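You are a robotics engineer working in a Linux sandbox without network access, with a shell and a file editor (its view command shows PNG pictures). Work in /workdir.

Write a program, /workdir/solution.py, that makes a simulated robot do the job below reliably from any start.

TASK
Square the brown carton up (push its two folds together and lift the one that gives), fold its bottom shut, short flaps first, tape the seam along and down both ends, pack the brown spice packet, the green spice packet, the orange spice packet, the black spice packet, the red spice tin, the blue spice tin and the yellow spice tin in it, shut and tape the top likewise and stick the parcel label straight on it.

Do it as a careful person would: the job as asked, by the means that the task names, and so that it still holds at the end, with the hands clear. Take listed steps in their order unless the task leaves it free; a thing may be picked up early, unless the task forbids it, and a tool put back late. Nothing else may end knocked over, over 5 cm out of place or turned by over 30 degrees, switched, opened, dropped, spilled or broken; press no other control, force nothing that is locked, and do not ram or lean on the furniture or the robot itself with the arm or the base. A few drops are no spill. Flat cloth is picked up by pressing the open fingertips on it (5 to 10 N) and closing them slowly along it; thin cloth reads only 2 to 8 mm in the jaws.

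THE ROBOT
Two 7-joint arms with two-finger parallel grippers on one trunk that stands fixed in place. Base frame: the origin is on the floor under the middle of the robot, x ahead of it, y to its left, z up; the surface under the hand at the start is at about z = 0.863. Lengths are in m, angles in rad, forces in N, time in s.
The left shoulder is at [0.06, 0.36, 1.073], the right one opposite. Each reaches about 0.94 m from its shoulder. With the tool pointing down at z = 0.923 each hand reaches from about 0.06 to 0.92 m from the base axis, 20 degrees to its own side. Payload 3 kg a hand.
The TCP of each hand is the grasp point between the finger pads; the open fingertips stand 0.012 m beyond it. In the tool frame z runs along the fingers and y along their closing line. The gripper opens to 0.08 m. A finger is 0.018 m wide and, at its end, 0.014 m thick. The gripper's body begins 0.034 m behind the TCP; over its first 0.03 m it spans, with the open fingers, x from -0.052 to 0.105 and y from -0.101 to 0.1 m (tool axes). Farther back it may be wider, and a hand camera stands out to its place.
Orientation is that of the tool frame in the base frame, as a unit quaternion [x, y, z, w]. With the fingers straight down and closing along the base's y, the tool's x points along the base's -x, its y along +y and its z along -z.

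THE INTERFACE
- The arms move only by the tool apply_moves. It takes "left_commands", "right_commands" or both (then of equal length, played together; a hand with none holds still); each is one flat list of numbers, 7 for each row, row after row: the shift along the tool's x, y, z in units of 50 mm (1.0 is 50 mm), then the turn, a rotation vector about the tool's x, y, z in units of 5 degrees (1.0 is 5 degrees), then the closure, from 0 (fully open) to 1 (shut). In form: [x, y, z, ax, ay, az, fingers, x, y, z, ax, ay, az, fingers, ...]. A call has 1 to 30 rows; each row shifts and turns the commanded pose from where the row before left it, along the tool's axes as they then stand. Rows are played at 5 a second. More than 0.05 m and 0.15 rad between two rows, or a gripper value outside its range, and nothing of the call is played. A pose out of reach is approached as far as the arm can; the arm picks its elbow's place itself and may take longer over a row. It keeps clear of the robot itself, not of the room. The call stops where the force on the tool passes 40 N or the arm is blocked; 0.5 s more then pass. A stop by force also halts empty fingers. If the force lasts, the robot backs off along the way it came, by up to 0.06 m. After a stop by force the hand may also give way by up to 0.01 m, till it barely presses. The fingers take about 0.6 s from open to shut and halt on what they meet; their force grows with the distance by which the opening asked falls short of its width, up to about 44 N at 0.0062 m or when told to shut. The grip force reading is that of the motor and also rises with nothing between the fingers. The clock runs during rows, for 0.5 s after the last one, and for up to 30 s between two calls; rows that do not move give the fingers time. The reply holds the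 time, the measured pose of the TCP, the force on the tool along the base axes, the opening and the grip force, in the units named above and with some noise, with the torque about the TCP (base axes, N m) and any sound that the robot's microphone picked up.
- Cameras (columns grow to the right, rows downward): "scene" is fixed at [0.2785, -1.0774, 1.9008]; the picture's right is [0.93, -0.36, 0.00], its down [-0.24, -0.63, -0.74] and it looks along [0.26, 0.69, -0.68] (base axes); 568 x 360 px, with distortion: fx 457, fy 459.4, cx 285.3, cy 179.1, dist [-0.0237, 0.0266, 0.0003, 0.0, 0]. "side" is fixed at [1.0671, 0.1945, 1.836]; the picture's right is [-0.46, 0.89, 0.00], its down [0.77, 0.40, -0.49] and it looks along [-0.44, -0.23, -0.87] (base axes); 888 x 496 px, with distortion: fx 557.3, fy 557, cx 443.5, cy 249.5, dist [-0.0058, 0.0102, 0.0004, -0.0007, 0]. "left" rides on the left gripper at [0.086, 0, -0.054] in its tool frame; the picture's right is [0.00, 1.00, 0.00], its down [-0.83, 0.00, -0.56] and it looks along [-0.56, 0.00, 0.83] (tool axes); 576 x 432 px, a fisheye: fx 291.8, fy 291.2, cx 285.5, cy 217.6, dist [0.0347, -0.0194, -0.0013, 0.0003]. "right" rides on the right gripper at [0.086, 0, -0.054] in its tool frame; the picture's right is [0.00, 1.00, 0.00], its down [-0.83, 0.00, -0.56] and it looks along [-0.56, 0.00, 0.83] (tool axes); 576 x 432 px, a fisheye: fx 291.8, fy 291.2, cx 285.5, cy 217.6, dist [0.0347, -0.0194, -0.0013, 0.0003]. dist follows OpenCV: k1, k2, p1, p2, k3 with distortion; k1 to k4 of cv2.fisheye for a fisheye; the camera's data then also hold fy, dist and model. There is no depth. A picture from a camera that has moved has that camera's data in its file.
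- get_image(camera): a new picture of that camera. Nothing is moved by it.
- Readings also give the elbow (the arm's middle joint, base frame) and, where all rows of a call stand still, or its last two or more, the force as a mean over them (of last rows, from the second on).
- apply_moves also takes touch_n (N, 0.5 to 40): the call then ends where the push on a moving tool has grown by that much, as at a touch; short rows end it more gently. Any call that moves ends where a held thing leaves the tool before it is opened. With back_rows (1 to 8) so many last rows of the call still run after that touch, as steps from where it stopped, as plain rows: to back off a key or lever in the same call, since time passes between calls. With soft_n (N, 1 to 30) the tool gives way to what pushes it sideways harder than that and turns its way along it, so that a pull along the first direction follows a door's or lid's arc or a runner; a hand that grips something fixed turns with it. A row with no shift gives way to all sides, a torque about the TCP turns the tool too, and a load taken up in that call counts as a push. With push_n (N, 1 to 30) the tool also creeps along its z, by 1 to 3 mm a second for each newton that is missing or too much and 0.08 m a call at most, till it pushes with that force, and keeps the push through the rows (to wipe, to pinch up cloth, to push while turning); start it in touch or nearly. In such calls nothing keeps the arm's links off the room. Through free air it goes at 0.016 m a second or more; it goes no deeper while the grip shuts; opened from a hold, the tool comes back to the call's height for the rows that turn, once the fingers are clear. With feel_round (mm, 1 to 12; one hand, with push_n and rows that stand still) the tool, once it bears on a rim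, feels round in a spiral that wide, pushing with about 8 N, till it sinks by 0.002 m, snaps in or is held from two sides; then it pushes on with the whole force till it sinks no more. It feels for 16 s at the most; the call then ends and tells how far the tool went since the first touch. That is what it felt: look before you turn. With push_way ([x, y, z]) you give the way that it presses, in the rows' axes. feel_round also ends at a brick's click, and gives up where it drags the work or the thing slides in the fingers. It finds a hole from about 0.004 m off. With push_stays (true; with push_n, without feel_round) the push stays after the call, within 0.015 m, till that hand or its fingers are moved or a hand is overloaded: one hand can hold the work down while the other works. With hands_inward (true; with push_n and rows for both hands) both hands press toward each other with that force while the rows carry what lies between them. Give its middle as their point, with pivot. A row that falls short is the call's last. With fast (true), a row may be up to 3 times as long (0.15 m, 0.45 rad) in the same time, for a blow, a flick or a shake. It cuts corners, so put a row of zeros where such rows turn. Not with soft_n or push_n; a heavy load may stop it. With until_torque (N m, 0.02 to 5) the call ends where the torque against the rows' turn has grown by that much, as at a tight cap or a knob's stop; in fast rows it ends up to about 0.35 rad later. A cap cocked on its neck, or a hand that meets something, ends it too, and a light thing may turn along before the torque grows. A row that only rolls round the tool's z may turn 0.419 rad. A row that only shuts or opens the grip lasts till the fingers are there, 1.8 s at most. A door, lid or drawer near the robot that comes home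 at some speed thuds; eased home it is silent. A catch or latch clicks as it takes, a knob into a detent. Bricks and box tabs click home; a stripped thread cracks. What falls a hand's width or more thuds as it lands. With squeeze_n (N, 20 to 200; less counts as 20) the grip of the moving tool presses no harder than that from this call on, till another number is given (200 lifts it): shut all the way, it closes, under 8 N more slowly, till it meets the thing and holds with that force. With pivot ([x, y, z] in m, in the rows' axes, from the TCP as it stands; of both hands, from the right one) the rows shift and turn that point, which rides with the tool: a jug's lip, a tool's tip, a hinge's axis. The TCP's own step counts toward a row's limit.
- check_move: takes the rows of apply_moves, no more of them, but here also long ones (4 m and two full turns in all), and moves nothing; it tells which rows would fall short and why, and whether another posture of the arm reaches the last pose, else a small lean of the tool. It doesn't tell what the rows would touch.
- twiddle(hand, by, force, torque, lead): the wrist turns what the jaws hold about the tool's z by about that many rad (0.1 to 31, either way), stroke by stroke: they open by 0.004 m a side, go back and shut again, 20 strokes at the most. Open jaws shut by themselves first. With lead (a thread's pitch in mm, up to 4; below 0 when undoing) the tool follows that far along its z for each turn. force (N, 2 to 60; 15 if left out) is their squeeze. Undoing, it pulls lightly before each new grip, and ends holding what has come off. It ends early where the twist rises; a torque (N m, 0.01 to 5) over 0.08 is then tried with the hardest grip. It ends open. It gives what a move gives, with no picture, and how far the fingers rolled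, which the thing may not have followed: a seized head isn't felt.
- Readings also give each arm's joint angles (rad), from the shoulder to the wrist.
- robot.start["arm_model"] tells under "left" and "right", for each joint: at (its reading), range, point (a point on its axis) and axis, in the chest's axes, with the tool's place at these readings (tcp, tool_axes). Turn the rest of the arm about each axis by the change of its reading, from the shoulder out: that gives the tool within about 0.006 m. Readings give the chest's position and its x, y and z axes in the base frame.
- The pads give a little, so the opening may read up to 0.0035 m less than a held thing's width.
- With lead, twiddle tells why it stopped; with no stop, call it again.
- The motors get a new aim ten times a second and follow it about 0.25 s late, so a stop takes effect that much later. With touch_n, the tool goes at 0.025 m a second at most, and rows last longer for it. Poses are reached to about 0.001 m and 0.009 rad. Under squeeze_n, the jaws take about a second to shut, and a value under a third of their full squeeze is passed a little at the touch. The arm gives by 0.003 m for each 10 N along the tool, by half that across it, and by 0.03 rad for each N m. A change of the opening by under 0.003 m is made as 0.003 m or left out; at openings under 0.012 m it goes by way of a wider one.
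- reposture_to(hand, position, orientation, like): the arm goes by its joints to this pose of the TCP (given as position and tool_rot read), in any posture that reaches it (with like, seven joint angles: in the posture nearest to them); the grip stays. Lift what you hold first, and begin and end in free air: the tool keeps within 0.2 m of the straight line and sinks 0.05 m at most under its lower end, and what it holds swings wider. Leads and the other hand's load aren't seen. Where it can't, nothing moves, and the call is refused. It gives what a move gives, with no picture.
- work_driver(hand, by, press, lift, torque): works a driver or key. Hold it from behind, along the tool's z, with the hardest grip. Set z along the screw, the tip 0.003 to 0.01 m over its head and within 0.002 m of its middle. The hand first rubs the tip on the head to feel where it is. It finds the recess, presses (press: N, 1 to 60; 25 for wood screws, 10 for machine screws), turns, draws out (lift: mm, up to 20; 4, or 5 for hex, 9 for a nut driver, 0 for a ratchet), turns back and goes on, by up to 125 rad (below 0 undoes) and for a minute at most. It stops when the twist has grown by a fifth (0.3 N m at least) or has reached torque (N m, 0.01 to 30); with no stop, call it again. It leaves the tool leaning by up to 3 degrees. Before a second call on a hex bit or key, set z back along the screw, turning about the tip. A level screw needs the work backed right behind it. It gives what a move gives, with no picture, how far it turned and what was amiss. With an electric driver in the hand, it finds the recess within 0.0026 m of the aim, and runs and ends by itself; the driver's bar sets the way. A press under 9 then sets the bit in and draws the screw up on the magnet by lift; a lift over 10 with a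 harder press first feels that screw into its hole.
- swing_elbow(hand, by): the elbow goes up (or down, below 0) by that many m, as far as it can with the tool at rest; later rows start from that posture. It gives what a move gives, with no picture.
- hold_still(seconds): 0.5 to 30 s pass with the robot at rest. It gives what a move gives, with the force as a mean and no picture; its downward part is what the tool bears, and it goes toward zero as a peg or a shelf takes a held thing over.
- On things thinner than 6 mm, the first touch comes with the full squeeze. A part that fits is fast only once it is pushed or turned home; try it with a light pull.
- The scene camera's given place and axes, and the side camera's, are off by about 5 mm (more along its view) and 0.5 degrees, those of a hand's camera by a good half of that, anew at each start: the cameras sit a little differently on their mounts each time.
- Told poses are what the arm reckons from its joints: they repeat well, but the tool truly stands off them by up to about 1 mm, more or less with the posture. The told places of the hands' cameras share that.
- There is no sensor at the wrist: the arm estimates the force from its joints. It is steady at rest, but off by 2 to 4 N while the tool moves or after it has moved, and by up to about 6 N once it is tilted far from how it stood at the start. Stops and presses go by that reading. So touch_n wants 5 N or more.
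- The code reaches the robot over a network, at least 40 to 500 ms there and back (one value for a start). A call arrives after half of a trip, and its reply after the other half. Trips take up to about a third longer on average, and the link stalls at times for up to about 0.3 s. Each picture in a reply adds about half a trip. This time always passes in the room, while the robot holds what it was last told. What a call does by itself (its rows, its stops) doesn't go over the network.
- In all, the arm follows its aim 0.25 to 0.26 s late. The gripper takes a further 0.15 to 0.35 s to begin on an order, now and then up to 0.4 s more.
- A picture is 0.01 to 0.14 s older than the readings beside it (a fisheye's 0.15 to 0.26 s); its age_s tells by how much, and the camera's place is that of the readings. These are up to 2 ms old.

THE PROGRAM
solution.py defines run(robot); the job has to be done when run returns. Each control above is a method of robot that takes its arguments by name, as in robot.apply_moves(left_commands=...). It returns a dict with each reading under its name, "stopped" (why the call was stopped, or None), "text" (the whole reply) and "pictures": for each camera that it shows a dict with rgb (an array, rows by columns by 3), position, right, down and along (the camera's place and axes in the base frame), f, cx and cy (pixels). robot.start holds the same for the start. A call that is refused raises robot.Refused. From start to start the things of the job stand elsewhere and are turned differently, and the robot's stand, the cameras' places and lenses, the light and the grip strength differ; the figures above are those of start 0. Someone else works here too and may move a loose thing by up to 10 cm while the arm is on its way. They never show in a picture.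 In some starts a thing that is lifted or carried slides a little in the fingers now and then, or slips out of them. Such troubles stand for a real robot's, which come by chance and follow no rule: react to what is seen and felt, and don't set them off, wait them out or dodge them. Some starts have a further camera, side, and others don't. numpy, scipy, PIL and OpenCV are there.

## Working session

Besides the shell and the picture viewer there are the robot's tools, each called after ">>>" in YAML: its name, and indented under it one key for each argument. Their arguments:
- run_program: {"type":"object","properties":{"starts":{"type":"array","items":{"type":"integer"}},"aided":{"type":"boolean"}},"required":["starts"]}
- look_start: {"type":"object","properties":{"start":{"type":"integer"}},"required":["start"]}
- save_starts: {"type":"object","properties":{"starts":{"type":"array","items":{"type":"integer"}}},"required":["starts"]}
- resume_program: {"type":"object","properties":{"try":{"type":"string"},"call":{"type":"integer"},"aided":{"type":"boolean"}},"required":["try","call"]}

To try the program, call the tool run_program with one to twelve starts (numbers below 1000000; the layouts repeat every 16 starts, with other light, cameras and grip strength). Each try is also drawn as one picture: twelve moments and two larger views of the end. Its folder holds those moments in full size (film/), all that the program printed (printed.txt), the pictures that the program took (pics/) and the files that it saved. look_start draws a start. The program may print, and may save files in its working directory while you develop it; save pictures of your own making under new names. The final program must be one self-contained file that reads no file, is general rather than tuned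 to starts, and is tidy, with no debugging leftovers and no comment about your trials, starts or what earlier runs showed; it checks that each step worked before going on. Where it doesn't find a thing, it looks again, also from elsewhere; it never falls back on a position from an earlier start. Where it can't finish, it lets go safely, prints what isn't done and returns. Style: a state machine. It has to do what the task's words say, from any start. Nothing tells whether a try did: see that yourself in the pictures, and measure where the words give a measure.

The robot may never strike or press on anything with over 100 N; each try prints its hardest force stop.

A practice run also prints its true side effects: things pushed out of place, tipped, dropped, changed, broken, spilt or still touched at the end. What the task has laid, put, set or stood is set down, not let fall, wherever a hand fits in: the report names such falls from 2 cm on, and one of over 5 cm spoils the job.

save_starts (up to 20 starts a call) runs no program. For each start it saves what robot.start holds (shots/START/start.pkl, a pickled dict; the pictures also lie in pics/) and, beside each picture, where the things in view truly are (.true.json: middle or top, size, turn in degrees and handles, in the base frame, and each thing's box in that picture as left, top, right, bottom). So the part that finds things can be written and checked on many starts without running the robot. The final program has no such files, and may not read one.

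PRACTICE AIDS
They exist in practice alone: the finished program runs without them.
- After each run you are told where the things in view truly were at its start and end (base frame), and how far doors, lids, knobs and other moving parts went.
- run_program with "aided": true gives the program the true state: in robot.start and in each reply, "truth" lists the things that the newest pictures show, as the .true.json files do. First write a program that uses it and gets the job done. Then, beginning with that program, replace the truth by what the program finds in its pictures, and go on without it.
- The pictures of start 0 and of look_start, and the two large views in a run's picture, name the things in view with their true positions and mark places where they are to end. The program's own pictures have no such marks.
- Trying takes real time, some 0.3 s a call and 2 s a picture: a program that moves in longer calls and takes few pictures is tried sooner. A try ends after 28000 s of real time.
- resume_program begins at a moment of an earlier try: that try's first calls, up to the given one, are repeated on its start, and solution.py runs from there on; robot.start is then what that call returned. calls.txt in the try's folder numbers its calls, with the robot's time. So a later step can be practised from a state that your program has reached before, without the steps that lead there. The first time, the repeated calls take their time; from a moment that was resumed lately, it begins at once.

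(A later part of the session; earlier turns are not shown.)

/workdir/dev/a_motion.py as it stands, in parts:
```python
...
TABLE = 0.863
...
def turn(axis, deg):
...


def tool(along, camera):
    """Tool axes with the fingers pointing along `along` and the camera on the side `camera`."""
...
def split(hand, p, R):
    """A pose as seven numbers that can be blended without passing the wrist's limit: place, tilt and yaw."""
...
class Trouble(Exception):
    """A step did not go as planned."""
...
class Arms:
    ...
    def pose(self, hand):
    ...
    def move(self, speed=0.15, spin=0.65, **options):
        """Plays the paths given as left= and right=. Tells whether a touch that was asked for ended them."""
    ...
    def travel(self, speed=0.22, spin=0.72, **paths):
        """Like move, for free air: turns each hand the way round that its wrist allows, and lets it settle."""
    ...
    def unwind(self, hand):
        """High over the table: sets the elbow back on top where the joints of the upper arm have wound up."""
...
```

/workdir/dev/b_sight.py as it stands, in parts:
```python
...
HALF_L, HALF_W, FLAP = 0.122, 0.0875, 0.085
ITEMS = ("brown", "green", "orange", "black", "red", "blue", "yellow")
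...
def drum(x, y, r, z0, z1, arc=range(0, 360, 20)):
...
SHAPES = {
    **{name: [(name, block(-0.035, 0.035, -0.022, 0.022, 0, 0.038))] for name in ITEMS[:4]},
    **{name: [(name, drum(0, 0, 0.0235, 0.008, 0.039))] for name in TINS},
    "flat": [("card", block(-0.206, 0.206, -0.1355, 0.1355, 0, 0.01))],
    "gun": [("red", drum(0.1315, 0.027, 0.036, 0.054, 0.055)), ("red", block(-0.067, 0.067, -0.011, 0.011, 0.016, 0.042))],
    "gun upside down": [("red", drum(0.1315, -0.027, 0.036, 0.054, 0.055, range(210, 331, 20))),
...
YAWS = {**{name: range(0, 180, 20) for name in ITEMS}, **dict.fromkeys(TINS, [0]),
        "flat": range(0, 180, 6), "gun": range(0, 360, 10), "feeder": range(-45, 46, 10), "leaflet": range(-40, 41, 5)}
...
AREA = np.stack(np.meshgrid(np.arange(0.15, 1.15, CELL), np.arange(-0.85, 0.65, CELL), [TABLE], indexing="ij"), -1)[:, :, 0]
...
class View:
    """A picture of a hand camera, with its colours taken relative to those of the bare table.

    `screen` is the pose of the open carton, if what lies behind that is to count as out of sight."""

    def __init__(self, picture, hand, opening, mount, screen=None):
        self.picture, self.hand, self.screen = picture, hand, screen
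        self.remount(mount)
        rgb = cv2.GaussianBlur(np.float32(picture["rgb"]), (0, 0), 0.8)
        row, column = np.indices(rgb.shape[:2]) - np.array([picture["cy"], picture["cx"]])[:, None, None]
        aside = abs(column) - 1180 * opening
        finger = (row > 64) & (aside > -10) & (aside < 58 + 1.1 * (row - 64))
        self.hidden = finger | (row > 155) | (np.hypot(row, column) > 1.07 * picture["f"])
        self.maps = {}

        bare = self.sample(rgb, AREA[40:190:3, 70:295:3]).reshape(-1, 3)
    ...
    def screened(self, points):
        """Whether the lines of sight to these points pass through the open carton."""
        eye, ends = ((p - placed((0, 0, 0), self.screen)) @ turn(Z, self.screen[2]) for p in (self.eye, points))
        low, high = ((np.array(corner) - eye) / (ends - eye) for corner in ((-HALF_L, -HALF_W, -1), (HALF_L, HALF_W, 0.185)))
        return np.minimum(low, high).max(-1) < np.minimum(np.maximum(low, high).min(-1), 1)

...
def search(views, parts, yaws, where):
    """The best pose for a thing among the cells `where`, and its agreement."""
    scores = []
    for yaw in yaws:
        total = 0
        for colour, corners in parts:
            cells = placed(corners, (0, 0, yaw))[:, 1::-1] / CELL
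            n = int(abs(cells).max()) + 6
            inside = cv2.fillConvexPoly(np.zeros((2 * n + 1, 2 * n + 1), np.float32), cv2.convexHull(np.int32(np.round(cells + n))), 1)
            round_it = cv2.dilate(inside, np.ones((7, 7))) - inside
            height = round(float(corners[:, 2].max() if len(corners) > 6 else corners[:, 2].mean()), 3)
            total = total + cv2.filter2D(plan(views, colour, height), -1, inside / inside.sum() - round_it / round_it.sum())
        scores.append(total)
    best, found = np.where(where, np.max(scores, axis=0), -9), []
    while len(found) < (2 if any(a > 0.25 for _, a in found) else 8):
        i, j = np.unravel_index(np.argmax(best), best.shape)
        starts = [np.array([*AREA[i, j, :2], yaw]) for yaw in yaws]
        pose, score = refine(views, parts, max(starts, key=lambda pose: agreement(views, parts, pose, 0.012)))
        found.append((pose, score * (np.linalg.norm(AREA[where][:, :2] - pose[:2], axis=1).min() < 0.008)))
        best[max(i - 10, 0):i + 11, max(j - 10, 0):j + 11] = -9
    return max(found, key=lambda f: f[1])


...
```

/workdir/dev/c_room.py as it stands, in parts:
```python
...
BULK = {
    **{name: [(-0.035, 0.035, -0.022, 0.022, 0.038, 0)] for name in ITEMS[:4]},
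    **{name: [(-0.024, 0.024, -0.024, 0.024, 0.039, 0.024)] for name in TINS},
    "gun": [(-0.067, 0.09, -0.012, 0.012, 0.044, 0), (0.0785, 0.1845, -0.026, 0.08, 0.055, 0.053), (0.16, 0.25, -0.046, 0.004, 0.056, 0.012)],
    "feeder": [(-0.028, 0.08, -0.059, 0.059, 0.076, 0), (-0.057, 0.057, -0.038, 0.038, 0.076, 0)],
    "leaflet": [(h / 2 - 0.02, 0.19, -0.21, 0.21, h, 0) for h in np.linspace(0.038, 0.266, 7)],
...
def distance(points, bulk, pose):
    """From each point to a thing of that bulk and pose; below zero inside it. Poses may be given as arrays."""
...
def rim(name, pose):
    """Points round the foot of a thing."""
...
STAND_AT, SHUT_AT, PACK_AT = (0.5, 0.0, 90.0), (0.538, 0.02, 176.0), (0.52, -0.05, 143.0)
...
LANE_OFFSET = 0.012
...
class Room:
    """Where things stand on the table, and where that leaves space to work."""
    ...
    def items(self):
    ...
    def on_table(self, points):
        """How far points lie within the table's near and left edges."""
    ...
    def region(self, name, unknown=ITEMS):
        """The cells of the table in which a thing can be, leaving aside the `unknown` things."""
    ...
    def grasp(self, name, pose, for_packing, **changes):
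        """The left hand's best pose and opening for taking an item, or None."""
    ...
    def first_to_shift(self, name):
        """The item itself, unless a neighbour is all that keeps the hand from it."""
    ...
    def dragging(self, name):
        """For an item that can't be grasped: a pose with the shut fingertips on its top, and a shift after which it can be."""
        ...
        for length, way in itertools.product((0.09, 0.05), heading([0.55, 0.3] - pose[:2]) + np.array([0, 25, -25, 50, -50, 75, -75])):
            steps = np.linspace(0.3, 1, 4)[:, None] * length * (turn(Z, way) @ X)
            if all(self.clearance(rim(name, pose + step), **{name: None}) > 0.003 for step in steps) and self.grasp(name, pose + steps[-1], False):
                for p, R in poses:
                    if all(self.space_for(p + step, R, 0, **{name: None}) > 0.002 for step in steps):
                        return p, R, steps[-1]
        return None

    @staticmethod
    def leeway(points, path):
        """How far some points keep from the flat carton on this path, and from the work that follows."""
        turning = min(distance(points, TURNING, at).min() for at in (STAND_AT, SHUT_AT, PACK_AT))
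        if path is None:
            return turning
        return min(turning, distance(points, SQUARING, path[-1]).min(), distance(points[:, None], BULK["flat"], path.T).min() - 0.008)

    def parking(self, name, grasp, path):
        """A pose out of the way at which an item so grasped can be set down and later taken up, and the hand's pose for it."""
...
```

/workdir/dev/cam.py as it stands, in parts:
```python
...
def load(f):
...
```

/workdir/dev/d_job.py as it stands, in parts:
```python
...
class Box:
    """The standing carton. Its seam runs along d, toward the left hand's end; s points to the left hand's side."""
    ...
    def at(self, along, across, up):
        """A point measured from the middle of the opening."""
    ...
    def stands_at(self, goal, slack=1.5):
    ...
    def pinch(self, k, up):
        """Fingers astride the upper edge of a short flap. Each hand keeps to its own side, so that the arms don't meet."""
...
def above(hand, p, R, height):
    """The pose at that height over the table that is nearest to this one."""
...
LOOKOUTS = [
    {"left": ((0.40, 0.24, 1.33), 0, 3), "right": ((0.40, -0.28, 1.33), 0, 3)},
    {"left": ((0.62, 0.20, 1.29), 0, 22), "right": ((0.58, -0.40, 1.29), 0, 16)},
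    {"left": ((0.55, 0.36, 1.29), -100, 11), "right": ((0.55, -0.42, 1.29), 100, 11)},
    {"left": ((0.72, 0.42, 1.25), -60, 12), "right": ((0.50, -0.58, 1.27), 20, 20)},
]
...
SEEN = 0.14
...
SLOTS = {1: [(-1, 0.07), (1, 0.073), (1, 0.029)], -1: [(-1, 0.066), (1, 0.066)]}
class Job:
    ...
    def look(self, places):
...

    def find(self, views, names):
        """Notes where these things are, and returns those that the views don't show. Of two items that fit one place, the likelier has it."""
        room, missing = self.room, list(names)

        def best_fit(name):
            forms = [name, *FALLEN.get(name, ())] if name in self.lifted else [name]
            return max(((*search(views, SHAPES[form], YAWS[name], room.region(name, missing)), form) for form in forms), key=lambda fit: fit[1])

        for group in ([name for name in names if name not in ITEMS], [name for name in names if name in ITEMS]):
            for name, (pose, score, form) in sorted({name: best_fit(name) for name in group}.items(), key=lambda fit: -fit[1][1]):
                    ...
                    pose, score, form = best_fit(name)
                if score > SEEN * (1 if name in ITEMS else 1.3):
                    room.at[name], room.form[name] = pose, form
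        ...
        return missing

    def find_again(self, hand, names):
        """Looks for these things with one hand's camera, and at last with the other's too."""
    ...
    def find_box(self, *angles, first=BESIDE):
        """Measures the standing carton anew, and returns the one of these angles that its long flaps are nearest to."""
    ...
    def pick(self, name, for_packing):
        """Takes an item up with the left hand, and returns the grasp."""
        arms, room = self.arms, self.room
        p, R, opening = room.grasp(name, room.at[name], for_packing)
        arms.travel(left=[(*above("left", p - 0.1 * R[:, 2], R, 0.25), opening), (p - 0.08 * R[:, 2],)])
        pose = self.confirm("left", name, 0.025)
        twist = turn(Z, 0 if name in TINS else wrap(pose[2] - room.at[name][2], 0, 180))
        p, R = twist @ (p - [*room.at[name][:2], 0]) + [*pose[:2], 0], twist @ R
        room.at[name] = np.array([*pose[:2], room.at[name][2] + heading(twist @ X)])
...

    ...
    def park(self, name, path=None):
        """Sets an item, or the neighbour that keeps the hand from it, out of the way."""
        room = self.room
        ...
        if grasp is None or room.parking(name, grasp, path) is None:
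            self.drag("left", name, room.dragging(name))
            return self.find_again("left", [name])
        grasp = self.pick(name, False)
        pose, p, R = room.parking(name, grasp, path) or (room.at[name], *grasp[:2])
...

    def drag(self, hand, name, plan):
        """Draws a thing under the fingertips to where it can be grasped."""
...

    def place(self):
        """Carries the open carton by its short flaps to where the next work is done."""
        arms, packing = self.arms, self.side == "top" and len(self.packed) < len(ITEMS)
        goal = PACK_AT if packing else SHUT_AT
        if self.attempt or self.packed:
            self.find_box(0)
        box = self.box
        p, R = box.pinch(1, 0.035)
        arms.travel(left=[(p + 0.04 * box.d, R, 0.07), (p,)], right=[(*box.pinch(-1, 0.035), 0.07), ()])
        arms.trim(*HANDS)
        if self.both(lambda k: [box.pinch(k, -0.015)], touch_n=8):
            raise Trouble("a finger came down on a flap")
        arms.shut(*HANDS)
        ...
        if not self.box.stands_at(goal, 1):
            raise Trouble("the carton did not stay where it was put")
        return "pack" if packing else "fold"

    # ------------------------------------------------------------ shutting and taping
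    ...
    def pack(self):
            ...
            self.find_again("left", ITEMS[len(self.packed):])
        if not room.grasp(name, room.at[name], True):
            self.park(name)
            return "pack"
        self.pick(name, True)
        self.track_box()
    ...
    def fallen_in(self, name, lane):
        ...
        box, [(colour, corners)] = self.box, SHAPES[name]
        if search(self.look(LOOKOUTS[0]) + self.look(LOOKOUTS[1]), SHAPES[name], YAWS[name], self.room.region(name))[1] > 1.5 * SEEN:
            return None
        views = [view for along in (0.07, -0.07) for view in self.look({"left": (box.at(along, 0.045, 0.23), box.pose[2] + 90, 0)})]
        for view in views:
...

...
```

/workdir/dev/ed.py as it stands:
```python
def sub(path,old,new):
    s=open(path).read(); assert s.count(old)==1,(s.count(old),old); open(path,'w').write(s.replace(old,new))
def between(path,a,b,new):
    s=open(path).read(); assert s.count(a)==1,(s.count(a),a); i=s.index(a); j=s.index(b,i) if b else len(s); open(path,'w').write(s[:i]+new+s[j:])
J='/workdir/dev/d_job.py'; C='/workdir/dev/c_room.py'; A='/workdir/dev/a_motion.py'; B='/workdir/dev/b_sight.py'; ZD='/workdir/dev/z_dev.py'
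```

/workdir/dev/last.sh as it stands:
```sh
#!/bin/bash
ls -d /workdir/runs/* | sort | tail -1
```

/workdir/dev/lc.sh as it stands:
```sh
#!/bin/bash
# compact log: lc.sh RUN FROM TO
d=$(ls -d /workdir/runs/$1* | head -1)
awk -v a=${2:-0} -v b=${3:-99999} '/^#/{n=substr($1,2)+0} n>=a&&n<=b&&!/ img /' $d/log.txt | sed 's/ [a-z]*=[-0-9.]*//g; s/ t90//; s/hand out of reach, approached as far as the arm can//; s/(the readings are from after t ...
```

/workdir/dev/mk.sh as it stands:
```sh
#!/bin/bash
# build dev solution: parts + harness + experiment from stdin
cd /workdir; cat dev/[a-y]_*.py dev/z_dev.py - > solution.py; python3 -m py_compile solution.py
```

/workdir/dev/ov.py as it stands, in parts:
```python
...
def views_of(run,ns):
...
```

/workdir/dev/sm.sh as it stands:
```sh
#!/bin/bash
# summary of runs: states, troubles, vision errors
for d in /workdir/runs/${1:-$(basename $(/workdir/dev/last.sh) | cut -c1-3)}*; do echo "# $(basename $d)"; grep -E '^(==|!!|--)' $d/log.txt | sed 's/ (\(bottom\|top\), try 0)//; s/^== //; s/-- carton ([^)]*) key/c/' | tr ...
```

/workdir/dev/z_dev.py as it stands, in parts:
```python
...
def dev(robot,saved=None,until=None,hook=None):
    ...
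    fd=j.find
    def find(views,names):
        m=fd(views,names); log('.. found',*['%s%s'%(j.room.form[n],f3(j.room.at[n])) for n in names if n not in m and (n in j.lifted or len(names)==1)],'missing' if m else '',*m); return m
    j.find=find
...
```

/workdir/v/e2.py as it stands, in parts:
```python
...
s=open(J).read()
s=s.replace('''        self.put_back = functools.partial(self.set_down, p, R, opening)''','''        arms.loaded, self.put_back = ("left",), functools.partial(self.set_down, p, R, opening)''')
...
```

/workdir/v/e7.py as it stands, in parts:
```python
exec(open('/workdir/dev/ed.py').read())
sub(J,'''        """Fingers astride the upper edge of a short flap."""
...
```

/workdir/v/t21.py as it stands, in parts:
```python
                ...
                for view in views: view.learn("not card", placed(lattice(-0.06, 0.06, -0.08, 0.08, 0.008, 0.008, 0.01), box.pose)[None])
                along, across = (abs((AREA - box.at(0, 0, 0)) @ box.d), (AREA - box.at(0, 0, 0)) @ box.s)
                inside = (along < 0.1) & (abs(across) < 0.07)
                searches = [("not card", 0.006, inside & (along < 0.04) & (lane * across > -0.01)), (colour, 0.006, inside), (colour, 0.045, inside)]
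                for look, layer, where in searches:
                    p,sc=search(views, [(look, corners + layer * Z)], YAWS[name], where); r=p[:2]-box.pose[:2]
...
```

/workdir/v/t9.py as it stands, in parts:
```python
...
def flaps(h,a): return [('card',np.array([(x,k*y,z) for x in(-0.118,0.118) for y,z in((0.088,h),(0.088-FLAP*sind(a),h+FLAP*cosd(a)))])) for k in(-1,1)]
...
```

View /workdir/v/m.png

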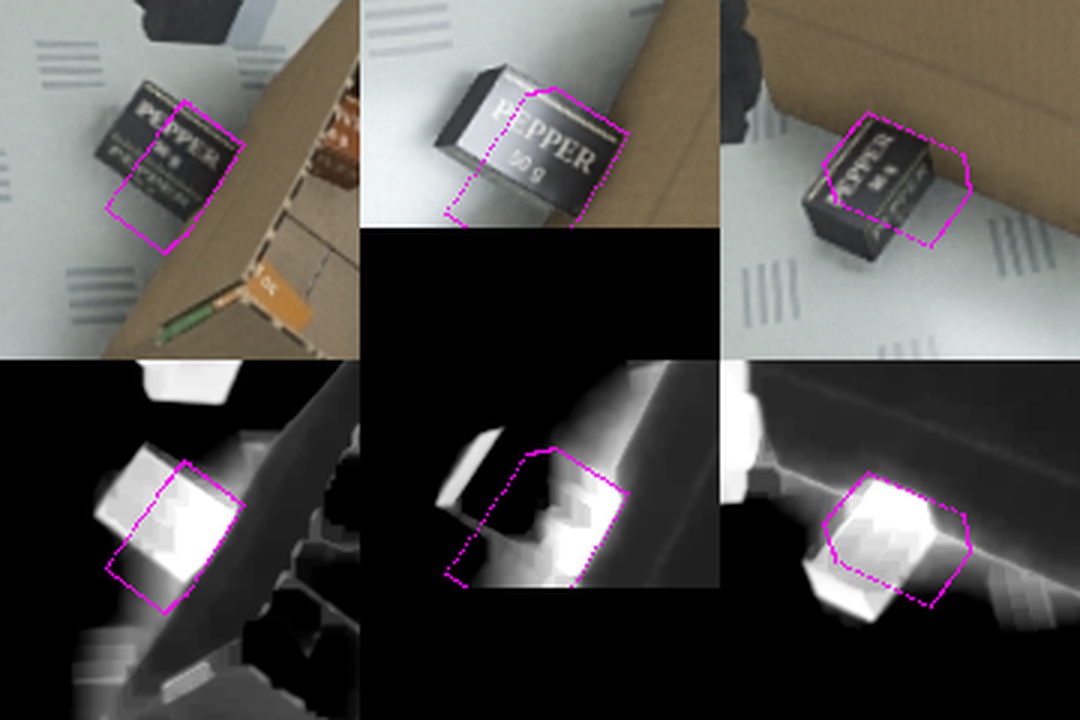

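```bash
cd /workdir && python3 - <<'E'
exec(open('dev/ed.py').read())
sub(B,'''        starts = [np.array([*AREA[i, j, :2], yaw]) for yaw in yaws]
''','''        starts = [(*AREA[i, j, :2], yaw) + shift for yaw in yaws for shift in (0 * X, *drum(0, 0, 0.014, 0, 0, range(0, 360, 60))[:6])]
''')
E
cat > v/t23.py <<'E'
exec(open('/workdir/dev/ov.py').read())
import time
S=pickle.load(open('/workdir/runs/095_start56/states.pkl','rb')); s=[x for x in S if x['n']==477][0]
room=Room(); room.at=s['at']; room.corner=s['corner']
for ns in ([455,456,458,459],[479,480,483,484],[504,505,507,508],[468,470],[493,495],[493,495,497]):
    V=views_of('095_start56',ns)
    for v in V: v.screen=np.array([0.520,-0.048,141.8])
    t=time.time(); p,sc=search(V,SHAPES['black'],YAWS['black'],room.region('black')); print(ns,np.round(p,3),round(sc,2),round(time.time()-t,1))
    g=room.grasp('black',p,False); print(None if g is None else np.round(split('left',*g[:2]),2))
E
python3 v/t23.py
```

```text
[455, 456, 458, 459] [6.0400e-01 4.3000e-02 5.0842e+01] 0.32 0.6
[ 6.2000e-01  6.0000e-02  8.9000e-01 -2.7000e-01  2.2000e-01  0.0000e+00
 -1.2916e+02]
[479, 480, 483, 484] [6.0400e-01 4.3000e-02 5.1476e+01] 0.31 0.7
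[ 6.2000e-01  6.0000e-02  8.9000e-01 -2.7000e-01  2.2000e-01  0.0000e+00
 -1.2852e+02]
[504, 505, 507, 508] [6.0400e-01 4.3000e-02 5.1396e+01] 0.31 0.7
[ 6.200e-01  6.000e-02  8.900e-01 -2.700e-01  2.200e-01  0.000e+00
 -1.286e+02]
[468, 470] [6.0400e-01 4.3000e-02 5.1431e+01] 0.32 0.3
[ 6.2000e-01  6.0000e-02  8.9000e-01 -2.7000e-01  2.2000e-01  0.0000e+00
 -1.2857e+02]
[493, 495] [6.0400e-01 4.3000e-02 5.0433e+01] 0.31 0.3
[ 6.2000e-01  6.0000e-02  8.9000e-01 -2.7000e-01  2.2000e-01  0.0000e+00
 -1.2957e+02]
[493, 495, 497] [6.0400e-01 4.3000e-02 5.0661e+01] 0.35 0.5
[ 6.2000e-01  6.0000e-02  8.9000e-01 -2.7000e-01  2.2000e-01  0.0000e+00
 -1.2934e+02]
```

```bash
cd /workdir && python3 - <<'E'
exec(open('dev/ed.py').read())
# view screen set by find
sub(B,'''    """A picture of a hand camera, with its colours taken relative to those of the bare table.

    `screen` is the pose of the open carton, if what lies behind that is to count as out of sight."""

    def __init__(self, picture, hand, opening, mount, screen=None):
        self.picture, self.hand, self.screen = picture, hand, screen
''','''    """A picture of a hand camera, with its colours taken relative to those of the bare table.

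    With `screen` set to the standing carton's pose, what lies behind that counts as out of sight."""

    def __init__(self, picture, hand, opening, mount):
        self.picture, self.hand, self.screen = picture, hand, None
''')
sub(B,'pass through the open carton','pass through the carton')
sub(B,'''        starts = [(*AREA[i, j, :2], yaw) + shift for yaw in yaws for shift in (0 * X, *drum(0, 0, 0.014, 0, 0, range(0, 360, 60))[:6])]
''','''        starts = [(*AREA[i, j, :2], yaw) + shift for yaw in yaws for shift in (0 * X, *(0.014 * turn(Z, a) @ X for a in range(0, 360, 60)))]
''')
sub(J,'''    def find(self, views, names):''','''    def find(self, views, names, least=SEEN):''')
sub(J,'''        room, missing = self.room, list(names)
''','''        room, missing = self.room, list(names)
        for view in views:
            view.screen = room.at.get("open")
''')
sub(J,'if score > SEEN * (1 if name in ITEMS else 1.3):','if score > least * (1 if name in ITEMS else 1.3):')
sub(J,'''        if search(self.look(LOOKOUTS[0]) + self.look(LOOKOUTS[1]), SHAPES[name], YAWS[name], self.room.region(name))[1] > 1.5 * SEEN:
            return None
''','''        if not self.find(self.look(LOOKOUTS[0]) + self.look(LOOKOUTS[1]), [name], 1.5 * SEEN):
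            return None
''')
sub(J,'''        along, across = (abs((AREA - box.at(0, 0, 0)) @ box.d), (AREA - box.at(0, 0, 0)) @ box.s)
        inside = (along < 0.1) & (abs(across) < 0.07)
        searches = [("not card", 0.006, inside & (along < 0.04) & (lane * across > -0.01)), (colour, 0.006, inside), (colour, 0.045, inside)]
''','''        along, across = (AREA - box.at(0, 0, 0)) @ box.d, (AREA - box.at(0, 0, 0)) @ box.s
        inside = (abs(along) < 0.1) & (abs(across) < 0.07)
        empty = [end * along < inner - 0.025 for end, inner in SLOTS[lane] if (end, inner) not in self.slots[lane]]
        empty = np.all([inside, abs(along) < 0.04, lane * across > -0.01, *empty], axis=0)
        searches = [("not card", 0.006, empty), (colour, 0.006, inside), (colour, 0.045, inside)]
''')
# carry / place
between(J,'    def place(self):','        p, R = box.pinch(1, 0.035)','''    def place(self):
        """Brings the open carton to where the next work is done."""
        packing = self.side == "top" and len(self.packed) < len(ITEMS)
        if self.attempt or self.packed:
            self.find_box(0)
        self.carry(PACK_AT if packing else SHUT_AT)
        return "pack" if packing else "fold"

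    def carry(self, goal):
        """Carries the open carton there by its short flaps."""
        arms, box = self.arms, self.box
''')
sub(J,'''            raise Trouble("the carton did not stay where it was put")
        return "pack" if packing else "fold"
''','''            raise Trouble("the carton did not stay where it was put")
''')
sub(J,'''        """Sets an item, or the neighbour that keeps the hand from it, out of the way."""''','''        """Sets an item out of the way, or first shifts whatever keeps the hand from it."""''')
sub(J,'''            self.drag("left", name, room.dragging(name))
            return self.find_again("left", [name])
''','''            if "open" in room.at and (aside := room.making_way(name)) is not None:
                self.carry(aside)
            else:
                self.drag("left", name, room.dragging(name))
            return self.find_again("left", [name])
''')
sub(J,'''        if not room.grasp(name, room.at[name], True):
            self.park(name)
            return "pack"
''','''        in_place = self.box.stands_at(PACK_AT, 2.5)
        if not room.grasp(name, room.at[name], True, open=self.box.pose if in_place else PACK_AT):
            self.park(name)
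            return "pack"
        if not in_place:
            return "place"
''')
sub(J,'''        p, R, opening = room.grasp(name, room.at[name], for_packing)
''','''        p, R, opening = room.grasp(name, room.at[name], for_packing)
        if arms.aim["left"][0][2] < TABLE + 0.28:
            arms.move(left=[above("left", *arms.aim["left"], 0.3)])
        arms.unwind("left")
''')
sub(C,'''    @staticmethod
    def leeway(''','''    def making_way(self, name):
        """A pose of the open carton that leaves the hand clearly more room at this item, or None."""
        start, rims = self.at["open"], {other: rim(other, pose) for other, pose in self.at.items() if other != "open"}
        best = (distance(rims[name], BULK["open"], start).min() + 0.015, None)
        for shift in itertools.product(np.arange(-0.08, 0.081, 0.01), np.arange(-0.08, 0.081, 0.01), (-15, 0, 15)):
            path = np.linspace(start, np.add(PACK_AT, shift), 6)
            gain = min(distance(rims[name], BULK["open"], path[-1]).min(), 0.085) - 0.1 * np.linalg.norm((path[-1] - start) * [1, 1, 0.002])
            if gain > best[0] and self.on_table(rim("open", path[-1])).min() > 0.02:
                gaps = [distance(points[:, None], BULK["open"], path.T).min(0) for points in rims.values()]
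                if all(gap.min() > min(gap[0], 0.01) - 0.002 for gap in gaps):
                    best = gain, path[-1]
        return best[1]

    @staticmethod
    def leeway(''')
sub(ZD,'''    def find(views,names):
        m=fd(views,names);''','''    def find(views,names,*a):
        m=fd(views,names,*a);''')
E
cat > v/t24.py <<'E'
exec(open('/workdir/dev/ov.py').read())
import time
rng=np.random.default_rng(0); stat=collections.Counter()
for d in sorted(glob.glob('/workdir/runs/09[45]_*'))[::2]:
    S=pickle.load(open(d+'/states.pkl','rb')); s=[x for x in S if x['state']=='pack'][0]
    for k in range(5):
        room=Room(); room.at=dict(s['at']); room.corner=s['corner']; box=Box(*s['box']); name=ITEMS[rng.choice([0,4])]
        side=rng.choice(['left','left','left','near','far','right']); g=rng.uniform(0.0,0.01)+0.023
        al,ac={'left':(rng.uniform(-.12,.12),HALF_W+g),'right':(rng.uniform(-.12,.12),-HALF_W-g),'near':(HALF_L+g,rng.uniform(-.08,.08)),'far':(-HALF_L-g,rng.uniform(-.08,.08))}[side]
        room.at[name]=np.array([*box.at(al,ac,0)[:2],box.pose[2]+(90 if side in('near','far') else 0)])
        t=time.time(); steps=[]
        for it in range(6):
            inp=Box(room.at['open'],0).stands_at(PACK_AT,2.5)
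            if room.grasp(name,room.at[name],True,open=room.at['open'] if inp else PACK_AT): steps.append('OK'); break
            n=room.first_to_shift(name); gr=room.grasp(n,room.at[n],False); pk=gr and room.parking(n,gr,None)
            if not pk:
                a=room.making_way(n)
                if a is not None: steps.append('way%s'%np.round(a-PACK_AT,2)); room.at['open']=a; continue
                dr=room.dragging(n)
                if dr is None: steps.append('FAIL' + ('(no parking)' if gr else '')); break
                room.at[n]=room.at[n]+dr[2]; steps.append('drag')
            else: room.at[n]=pk[0]; steps.append('park '+n)
        print(d[-2:],name,side,*steps,'%.0fs'%(time.time()-t),flush=True)
E
timeout 570 python3 v/t24.py
```

```text
48 red near way[  0.06  -0.06 -15.  ] park red OK 2s
48 red near way[  0.04  -0.07 -15.  ] park red OK 2s
48 brown right way[ 0.02  0.08 15.  ] park brown OK 2s
48 brown left way[ -0.05  -0.05 -15.  ] park brown OK 2s
48 brown near way[ 0.07 -0.05  0.  ] park brown OK 2s
50 red far way[-0.08  0.04  0.  ] drag park red OK 4s
50 brown left way[-0.03 -0.06 15.  ] park brown OK 2s
50 red near way[ 0.08 -0.04  0.  ] park red OK 2s
50 brown left way[-0.06 -0.06  0.  ] park brown OK 2s
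50 red left way[-0.06 -0.07  0.  ] park red OK 2s
52 red left way[ -0.05  -0.05 -15.  ] park red park red OK 2s
52 red left way[-0.06 -0.06  0.  ] park red park red OK 2s
52 brown left way[-0.04 -0.07  0.  ] park brown OK 2s
52 red right way[0.05 0.07 0.  ] park red OK 2s
52 brown left way[-0.06 -0.06  0.  ] park brown OK 2s
54 red right way[  0.05   0.05 -15.  ] park red OK 2s
54 brown left way[-0.03 -0.06 15.  ] park brown OK 2s
54 red far way[-0.07  0.02 15.  ] park red park red OK 2s
54 red left way[-0.06 -0.06  0.  ] park red OK 2s
54 brown far way[ -0.03   0.08 -15.  ] park brown OK 2s
56 red left way[-0.02 -0.06 15.  ] park red OK 2s
56 brown right way[0.04 0.08 0.  ] park brown OK 2s
56 red far way[-0.07  0.05  0.  ] drag park red OK 3s
56 red right way[0.07 0.06 0.  ] park red OK 2s
56 red left way[ -0.06  -0.02 -15.  ] park red OK 2s
58 brown left way[ -0.05  -0.05 -15.  ] park brown OK 2s
58 red right way[1.0e-02 7.0e-02 1.5e+01] park red OK 2s
58 brown left way[-0.06 -0.05  0.  ] park brown OK 2s
58 red right way[  0.06   0.03 -15.  ] park red OK 2s
58 brown right way[  0.05   0.05 -15.  ] park brown OK 2s
60 red right way[  0.06   0.06 -15.  ] park red OK 2s
60 red left way[-0.06 -0.06  0.  ] park red park red OK 2s
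60 red near way[ 0.07 -0.04 15.  ] park red OK 2s
60 red right way[ 0.04  0.06 15.  ] park red OK 2s
60 red near way[ 0.07 -0.05  0.  ] park red OK 2s
62 brown left way[ -0.06  -0.04 -15.  ] park brown OK 2s
62 red right way[  0.05   0.06 -15.  ] park red OK 2s
62 red left way[-0.03 -0.07 15.  ] park red OK 2s
62 brown far way[-0.08  0.04  0.  ] park brown OK 2s
62 brown left way[ -0.06  -0.05 -15.  ] park brown OK 2s
```

```bash
cd /workdir; grep -n "^== pack" runs/095_start58/log.txt | head -3; cat dev/res.py
```

```text
213:== pack (top, try 0) @175
252:== pack (top, try 0) @208
285:== pack (top, try 0) @236
#!/usr/bin/env python3
"""res.py RUN CALL [state]: prints a line SAVED=... for the state that began at that call"""
import sys,pickle,base64,glob,os
d=glob.glob('/workdir/runs/%s*'%sys.argv[1])[0]
S=[s for s in pickle.load(open(d+'/states.pkl','rb')) if s['n']==int(sys.argv[2])][-1]
if len(sys.argv)>3: S['state']=sys.argv[3]
S['off']=int(os.environ.get('OFF',0)); S['n']+=S['off']
print('import base64\nSAVED=pickle.loads(base64.b64decode(%r))'%base64.b64encode(pickle.dumps(S)).decode())
```

```bash
cd /workdir && (dev/res.py 095_start58 208; cat <<'E'
def hook(j,r):
    a=j.arms; j.pick('green',True); b=j.box; p,R=a.aim['left']; Q=tool(-Z,b.d)
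    q=b.at(0.0,0.116,0.215-b.height)-LANE_OFFSET*b.d
    a.travel(left=[above('left',p,R,0.25),above('left',q,Q,0.25),(q,Q)])
    a.move(left=[(None,None,0.052)]*5+[above('left',q,Q,0.3)]); a.loaded=(); j.attempt=4
def run(robot): dev(robot,SAVED,until='fold',hook=hook)
E
) | dev/mk.sh
```

```text
(no output)
```

>>> resume_program:
  try: "095_start58"
  call: 208

```text
start 58: the program ran to its end; ended at 897 s after 214 calls; force stops 0; side effects: none; picture: runs/096_start58/film.png
truly, at the start (base frame, m): brown carton middle [0.589, -0.013, 0.865], turned -83.0 degrees; spice packet middle [0.392, 0.288, 0.882], turned 67.0 degrees; brown carton inside top [0.544, -0.019, 0.951], turned -83.0 degrees; spice packet middle [0.592, 0.161, 0.882], turned -166.0 degrees; spice packet middle [0.726, 0.348, 0.882], turned 74.0 degrees; spice packet middle [0.814, 0.129, 0.882], turned 39.0 degrees; spice tin middle [0.616, 0.285, 0.882], turned -92.0 degrees; spice tin middle [0.676, 0.196, 0.882], turned 101.0 degrees; spice tin middle [0.525, 0.281, 0.882], turned -117.0 degrees; parcel label middle [0.758, -0.556, 0.938], turned -87.0 degrees; brown carton back wall middle [0.611, -0.182, 0.875], turned to 178.0 degrees (shut 90.0, open 0.0); brown carton back bottom flap middle [0.518, -0.194, 0.875], turned to 0.0 degrees (shut 90.0, open 0.0); brown carton back top flap middle [0.704, -0.169, 0.875], turned to 0.0 degrees (shut 90.0, open 0.0); brown carton left wall middle [0.584, 0.022, 0.872], turned to 2.0 degrees (shut 90.0, open 0.0); brown carton front bottom flap middle [0.496, -0.025, 0.865], turned to 0.0 degrees (shut 90.0, open 0.0); brown carton right bottom flap middle [0.526, -0.228, 0.868], turned to -0.0 degrees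 (shut 90.0, open 0.0)
truly, at the end (base frame, m): brown carton middle [0.533, -0.066, 0.915], turned 176.0 degrees; spice packet middle [0.628, 0.057, 0.889], turned -76.0 degrees; brown carton inside top [0.539, 0.02, 0.871], turned 176.0 degrees; spice packet middle [0.449, 0.073, 0.889], turned -106.0 degrees; spice packet middle [0.494, 0.065, 0.889], turned -106.0 degrees; spice packet middle [0.555, 0.058, 0.887], turned 87.0 degrees; spice tin middle [0.628, -0.016, 0.89], turned -134.0 degrees; spice tin middle [0.448, -0.003, 0.89], turned 52.0 degrees; spice tin middle [0.537, -0.008, 0.886], turned -151.0 degrees; parcel label middle [0.758, -0.556, 0.938], turned -87.0 degrees; brown carton back top flap middle [0.542, 0.106, 1.009], turned to 1.3 degrees (shut 90.0, open 0.0); brown carton front top flap middle [0.533, -0.066, 1.009], turned to 0.2 degrees (shut 90.0, open 0.0); brown carton right top flap middle [0.416, 0.029, 1.005], turned to 0.5 degrees (shut 90.0, open 0.0); brown carton left top flap middle [0.659, 0.012, 1.005], turned to -0.5 degrees (shut 90.0, open 0.0); brown carton back wall middle [0.542, 0.107, 0.915], turned to 91.3 degrees (shut 90.0, open 0.0)
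truly, parts that move: brown carton back wall turns from 90 (shut) to 0 (open) degrees: 178 at the start, 47.7 to 178 on the way, 91.3 at the end; brown carton back bottom flap turns from 90 (shut) to 0 (open) degrees: 0 at the start, -0.5 to 90.3 on the way, 90 at the end; brown carton back top flap turns from 90 (shut) to 0 (open) degrees: 0 at the start, 0 to 1.4 on the way, 1.3 at the end; brown carton left wall turns from 90 (shut) to 0 (open) degrees: 2 at the start, 2 to 132.3 on the way, 88.7 at the end; brown carton front bottom flap turns from 90 (shut) to 0 (open) degrees: 0 at the start, 0 to 90.3 on the way, 90 at the end; brown carton right bottom flap turns from 90 (shut) to 0 (open) degrees: -0 at the start, -1.4 to 117 on the way, 89.7 at the end; brown carton left bottom flap turns from 90 (shut) to 0 (open) degrees: 0 at the start, -0.8 to 121.9 on the way, 89.7 at the end; brown carton left top flap turns from 90 (shut) to 0 (open) degrees: 0 at the start, -1.5 to 0 on the way, -0.5 at the end
```

```bash
cd /workdir; W=900 dev/sm.sh 096; W=170 dev/lc.sh 096 218 300 | head -120
```

```text
# 096_start58
pack (top, try 4) @219;c 0 ;c 0 ;pack @245;pack @255;place @255;c 0 ;c 0 ;pack @267;pack @295;pack @319;pack @336;pack @365;pack @393;pack @410;place @410;c 0 ;c 0 ;fold @422;end @422;

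#218 t499 L(0.604,0.032,1.078) F(-1.2,1.5,1.7) o0.0432 
#219 t502 L(0.604,0.033,1.163) F(-0.6,0.2,-0.9) o0.0521 heard: thud
== pack (top, try 4) @219
#220 t506 L(0.467,0.240,1.252) F(-2.1,1.3,1.6) o0.0782 R(0.467,-0.278,1.255) F(-1.1,1.3,-1.7) o0.0795 
#223 t508 L(0.708,0.200,1.237) F(-0.1,0.9,-1.2) o0.0782 R(0.662,-0.399,1.233) F(0.0,1.7,-1.3) o0.0795 
.. found green(0.614,0.024,141.335) 
#226 t513 L(0.530,0.210,1.311) F(0.0,-2.0,0.8) o0.0782 R(0.530,-0.208,1.314) F(-0.9,1.1,-1.2) o0.0795 
-- carton (0.523,-0.050,141.605,0.851) key 0 
#229 t517 L(0.467,0.240,1.252) F(-1.2,0.0,2.4) o0.0782 
#231 t520 L(0.709,0.199,1.237) F(0.9,-0.1,0.9) o0.0782 
.. found green(0.614,0.024,140.345) blue(0.631,0.388,12.733) 
#233 t528 L(0.440,0.041,1.082) F(-1.2,0.8,-0.1) o0.0709 R(0.606,-0.141,1.083) F(0.0,1.1,-1.2) o0.0696 
#234 t528 L(0.440,0.041,1.082) F(-1.3,0.8,0.0) o0.0709 R(0.606,-0.141,1.081) F(-2.1,-1.0,0.1) o0.0696 
#235 t531 L(0.440,0.041,1.032) F(-0.1,-0.1,-0.5) o0.0709 R(0.606,-0.142,1.031) F(-0.9,-0.7,0.7) o0.0696 
#236 t534 L(0.440,0.041,1.032) F(0.3,-0.3,-0.6) o0.0033 R(0.606,-0.142,1.031) F(-0.4,-0.4,0.5) o0.0033 
#237 t536 L(0.384,-0.030,1.032) F(0.2,-1.0,3.2) o0.0033 R(0.555,-0.210,1.031) F(0.1,0.4,-1.8) o0.0033 
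#238 t539 L(0.384,-0.030,1.081) F(0.0,1.2,-1.0) o0.0799 R(0.555,-0.209,1.081) F(-1.0,0.8,-0.2) o0.0799 
#239 t542 L(0.531,0.210,1.311) F(-1.2,-0.4,0.6) o0.0799 R(0.529,-0.210,1.312) F(-1.7,1.3,-0.6) o0.0799 
-- carton (0.468,-0.124,141.233,0.846) key 0 
#242 t546 L(0.467,0.240,1.252) F(0.3,0.3,-1.2) o0.0799 
#244 t548 L(0.709,0.199,1.237) F(1.7,1.3,-0.1) o0.0799 
.. found green(0.614,0.024,141.816) 
== pack (top, try 0) @245
#246 t555 L(0.622,0.034,0.965) F(-2.7,-0.5,0.1) o0.0617 
.. green moved (0,1,0) score 0.84
#248 t556 L(0.618,0.030,0.928) F(-1.6,0.2,0.3) o0.0617 
#249 t558 L(0.613,0.025,0.889) F(-0.5,-0.5,0.8) o0.0617 
.. green moved (0,-1,0) score 0.85
#251 t561 L(0.614,0.025,0.890) F(0.3,-1.1,0.9) o0.0442 
#252 t562 L(0.622,0.036,0.968) F(-0.5,1.9,-2.5) o0.0442 
#253 t569 L(0.693,0.172,0.919) F(0.3,0.6,-1.4) o0.0442 
#254 t571 L(0.690,0.169,0.890) F(-1.1,-0.8,0.7) o0.0442 
#255 t574 L(0.700,0.180,1.113) F(-1.9,0.4,1.3) o0.0620 
== pack (top, try 0) @255
== place (top, try 0) @255
#256 t577 L(0.529,0.210,1.312) F(-1.4,-1.1,0.0) o0.0799 R(0.529,-0.210,1.312) F(0.1,1.7,0.0) o0.0799 
-- carton (0.468,-0.124,141.444,0.755) key 0 
#259 t582 L(0.385,-0.032,1.083) F(-0.2,0.3,-0.4) o0.0709 R(0.550,-0.215,1.081) F(-1.3,1.7,-1.3) o0.0700 
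#260 t583 L(0.384,-0.032,1.082) F(-0.6,0.5,0.1) o0.0709 R(0.550,-0.215,1.081) F(-0.6,2.2,-1.0) o0.0700 
#261 t585 L(0.384,-0.032,1.032) F(0.3,-0.8,2.6) o0.0709 R(0.550,-0.216,1.032) F(0.1,2.9,0.6) o0.0700 
#262 t588 L(0.384,-0.032,1.032) F(1.0,-1.5,2.0) o0.0033 R(0.549,-0.216,1.032) F(-0.6,0.2,1.2) o0.0033 
#263 t590 L(0.434,0.039,1.032) F(-0.4,1.2,0.5) o0.0033 R(0.604,-0.139,1.032) F(-0.5,0.4,-2.0) o0.0033 
#264 t593 L(0.434,0.039,1.081) F(-0.2,1.2,1.0) o0.0799 R(0.605,-0.139,1.082) F(1.3,1.8,-1.8) o0.0799 
#265 t596 L(0.530,0.210,1.311) F(-0.8,0.3,-0.6) o0.0799 R(0.529,-0.209,1.312) F(-2.0,0.6,-2.5) o0.0799 
-- carton (0.523,-0.047,141.556,0.867) key 0 
== pack (top, try 0) @267
#268 t600 L(0.680,0.178,0.973) F(-0.2,1.3,1.7) o0.0617 
.. green moved (-1,-2,-0) score 0.86
#270 t602 L(0.679,0.177,0.934) F(0.6,-0.3,0.7) o0.0617 
#271 t604 L(0.680,0.177,0.894) F(-0.5,1.0,2.3) o0.0617 
.. green moved (1,0,1) score 0.77
#273 t607 L(0.679,0.177,0.894) F(-0.1,0.2,1.5) o0.0432 
#274 t608 L(0.679,0.177,0.974) F(0.1,0.0,-1.8) o0.0432 
.. box shift -1 score 0.57 err 
#276 t613 L(0.658,0.124,1.113) F(0.9,1.4,-0.8) o0.0432 
#277 t616 L(0.539,-0.027,1.113) F(-0.2,0.8,-0.7) o0.0432 
#278 t617 L(0.539,-0.026,1.112) F(0.1,2.3,-1.8) o0.0432 
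#279 t618 L(0.539,-0.026,1.032) F(0.6,-0.5,0.0) o0.0432 
#280 t624 L(0.538,-0.027,0.904) F(0.2,-0.1,0.2) o0.0432 
#281 t626 L(0.517,-0.009,0.904) F(0.5,0.2,-0.4) o0.0432 
#282 t628 L(0.522,-0.014,0.933) F(-1.3,0.8,-0.5) o0.0541 
#283 t631 L(0.551,-0.036,0.933) F(-2.1,0.1,-0.1) o0.0000 
#284 t633 L(0.551,-0.036,0.906) F(-0.3,0.3,1.3) o0.0000 
#285 t634 L(0.543,-0.030,0.904) F(1.4,-1.2,0.5) o0.0000 
#286 t635 L(0.536,-0.025,0.903) F(0.9,-0.3,0.3) o0.0000 
#287 t636 L(0.530,-0.020,0.903) F(0.6,-0.2,-0.2) o0.0000 
#288 t638 L(0.526,-0.017,0.903) F(-0.5,-0.6,-0.6) o0.0059 
#289 t639 L(0.526,-0.017,0.903) F(-0.4,-0.6,-0.7) o0.0221 
#290 t641 L(0.526,-0.017,0.903) F(-0.3,-0.7,-0.5) o0.0380 
#291 t642 L(0.526,-0.017,0.903) F(-0.2,-0.6,-0.5) o0.0538 
#292 t644 L(0.526,-0.017,0.903) F(-0.4,-0.5,-0.7) o0.0700 
#293 t645 L(0.526,-0.017,0.903) F(-0.3,-0.7,-0.6) o0.0799 
#294 t648 L(0.539,-0.026,1.113) F(-0.2,0.5,-0.2) o0.0399 
.. box shift 0 score 0.52 err 
== pack (top, try 0) @295
#296 t649 L(0.538,-0.026,1.163) F(-1.5,0.1,-0.4) o0.0399 
#297 t656 L(0.728,0.361,0.972) F(-1.0,0.4,0.8) o0.0620 
#298 t657 L(0.728,0.361,0.973) F(-0.9,0.3,0.9) o0.0620 
.. orange moved (-1,0,-0) score 0.64
#300 t658 L(0.729,0.359,0.934) F(0.2,0.2,1.2) o0.0620 
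```

```bash
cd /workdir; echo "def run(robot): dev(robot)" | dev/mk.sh
```

```text
(no output)
```

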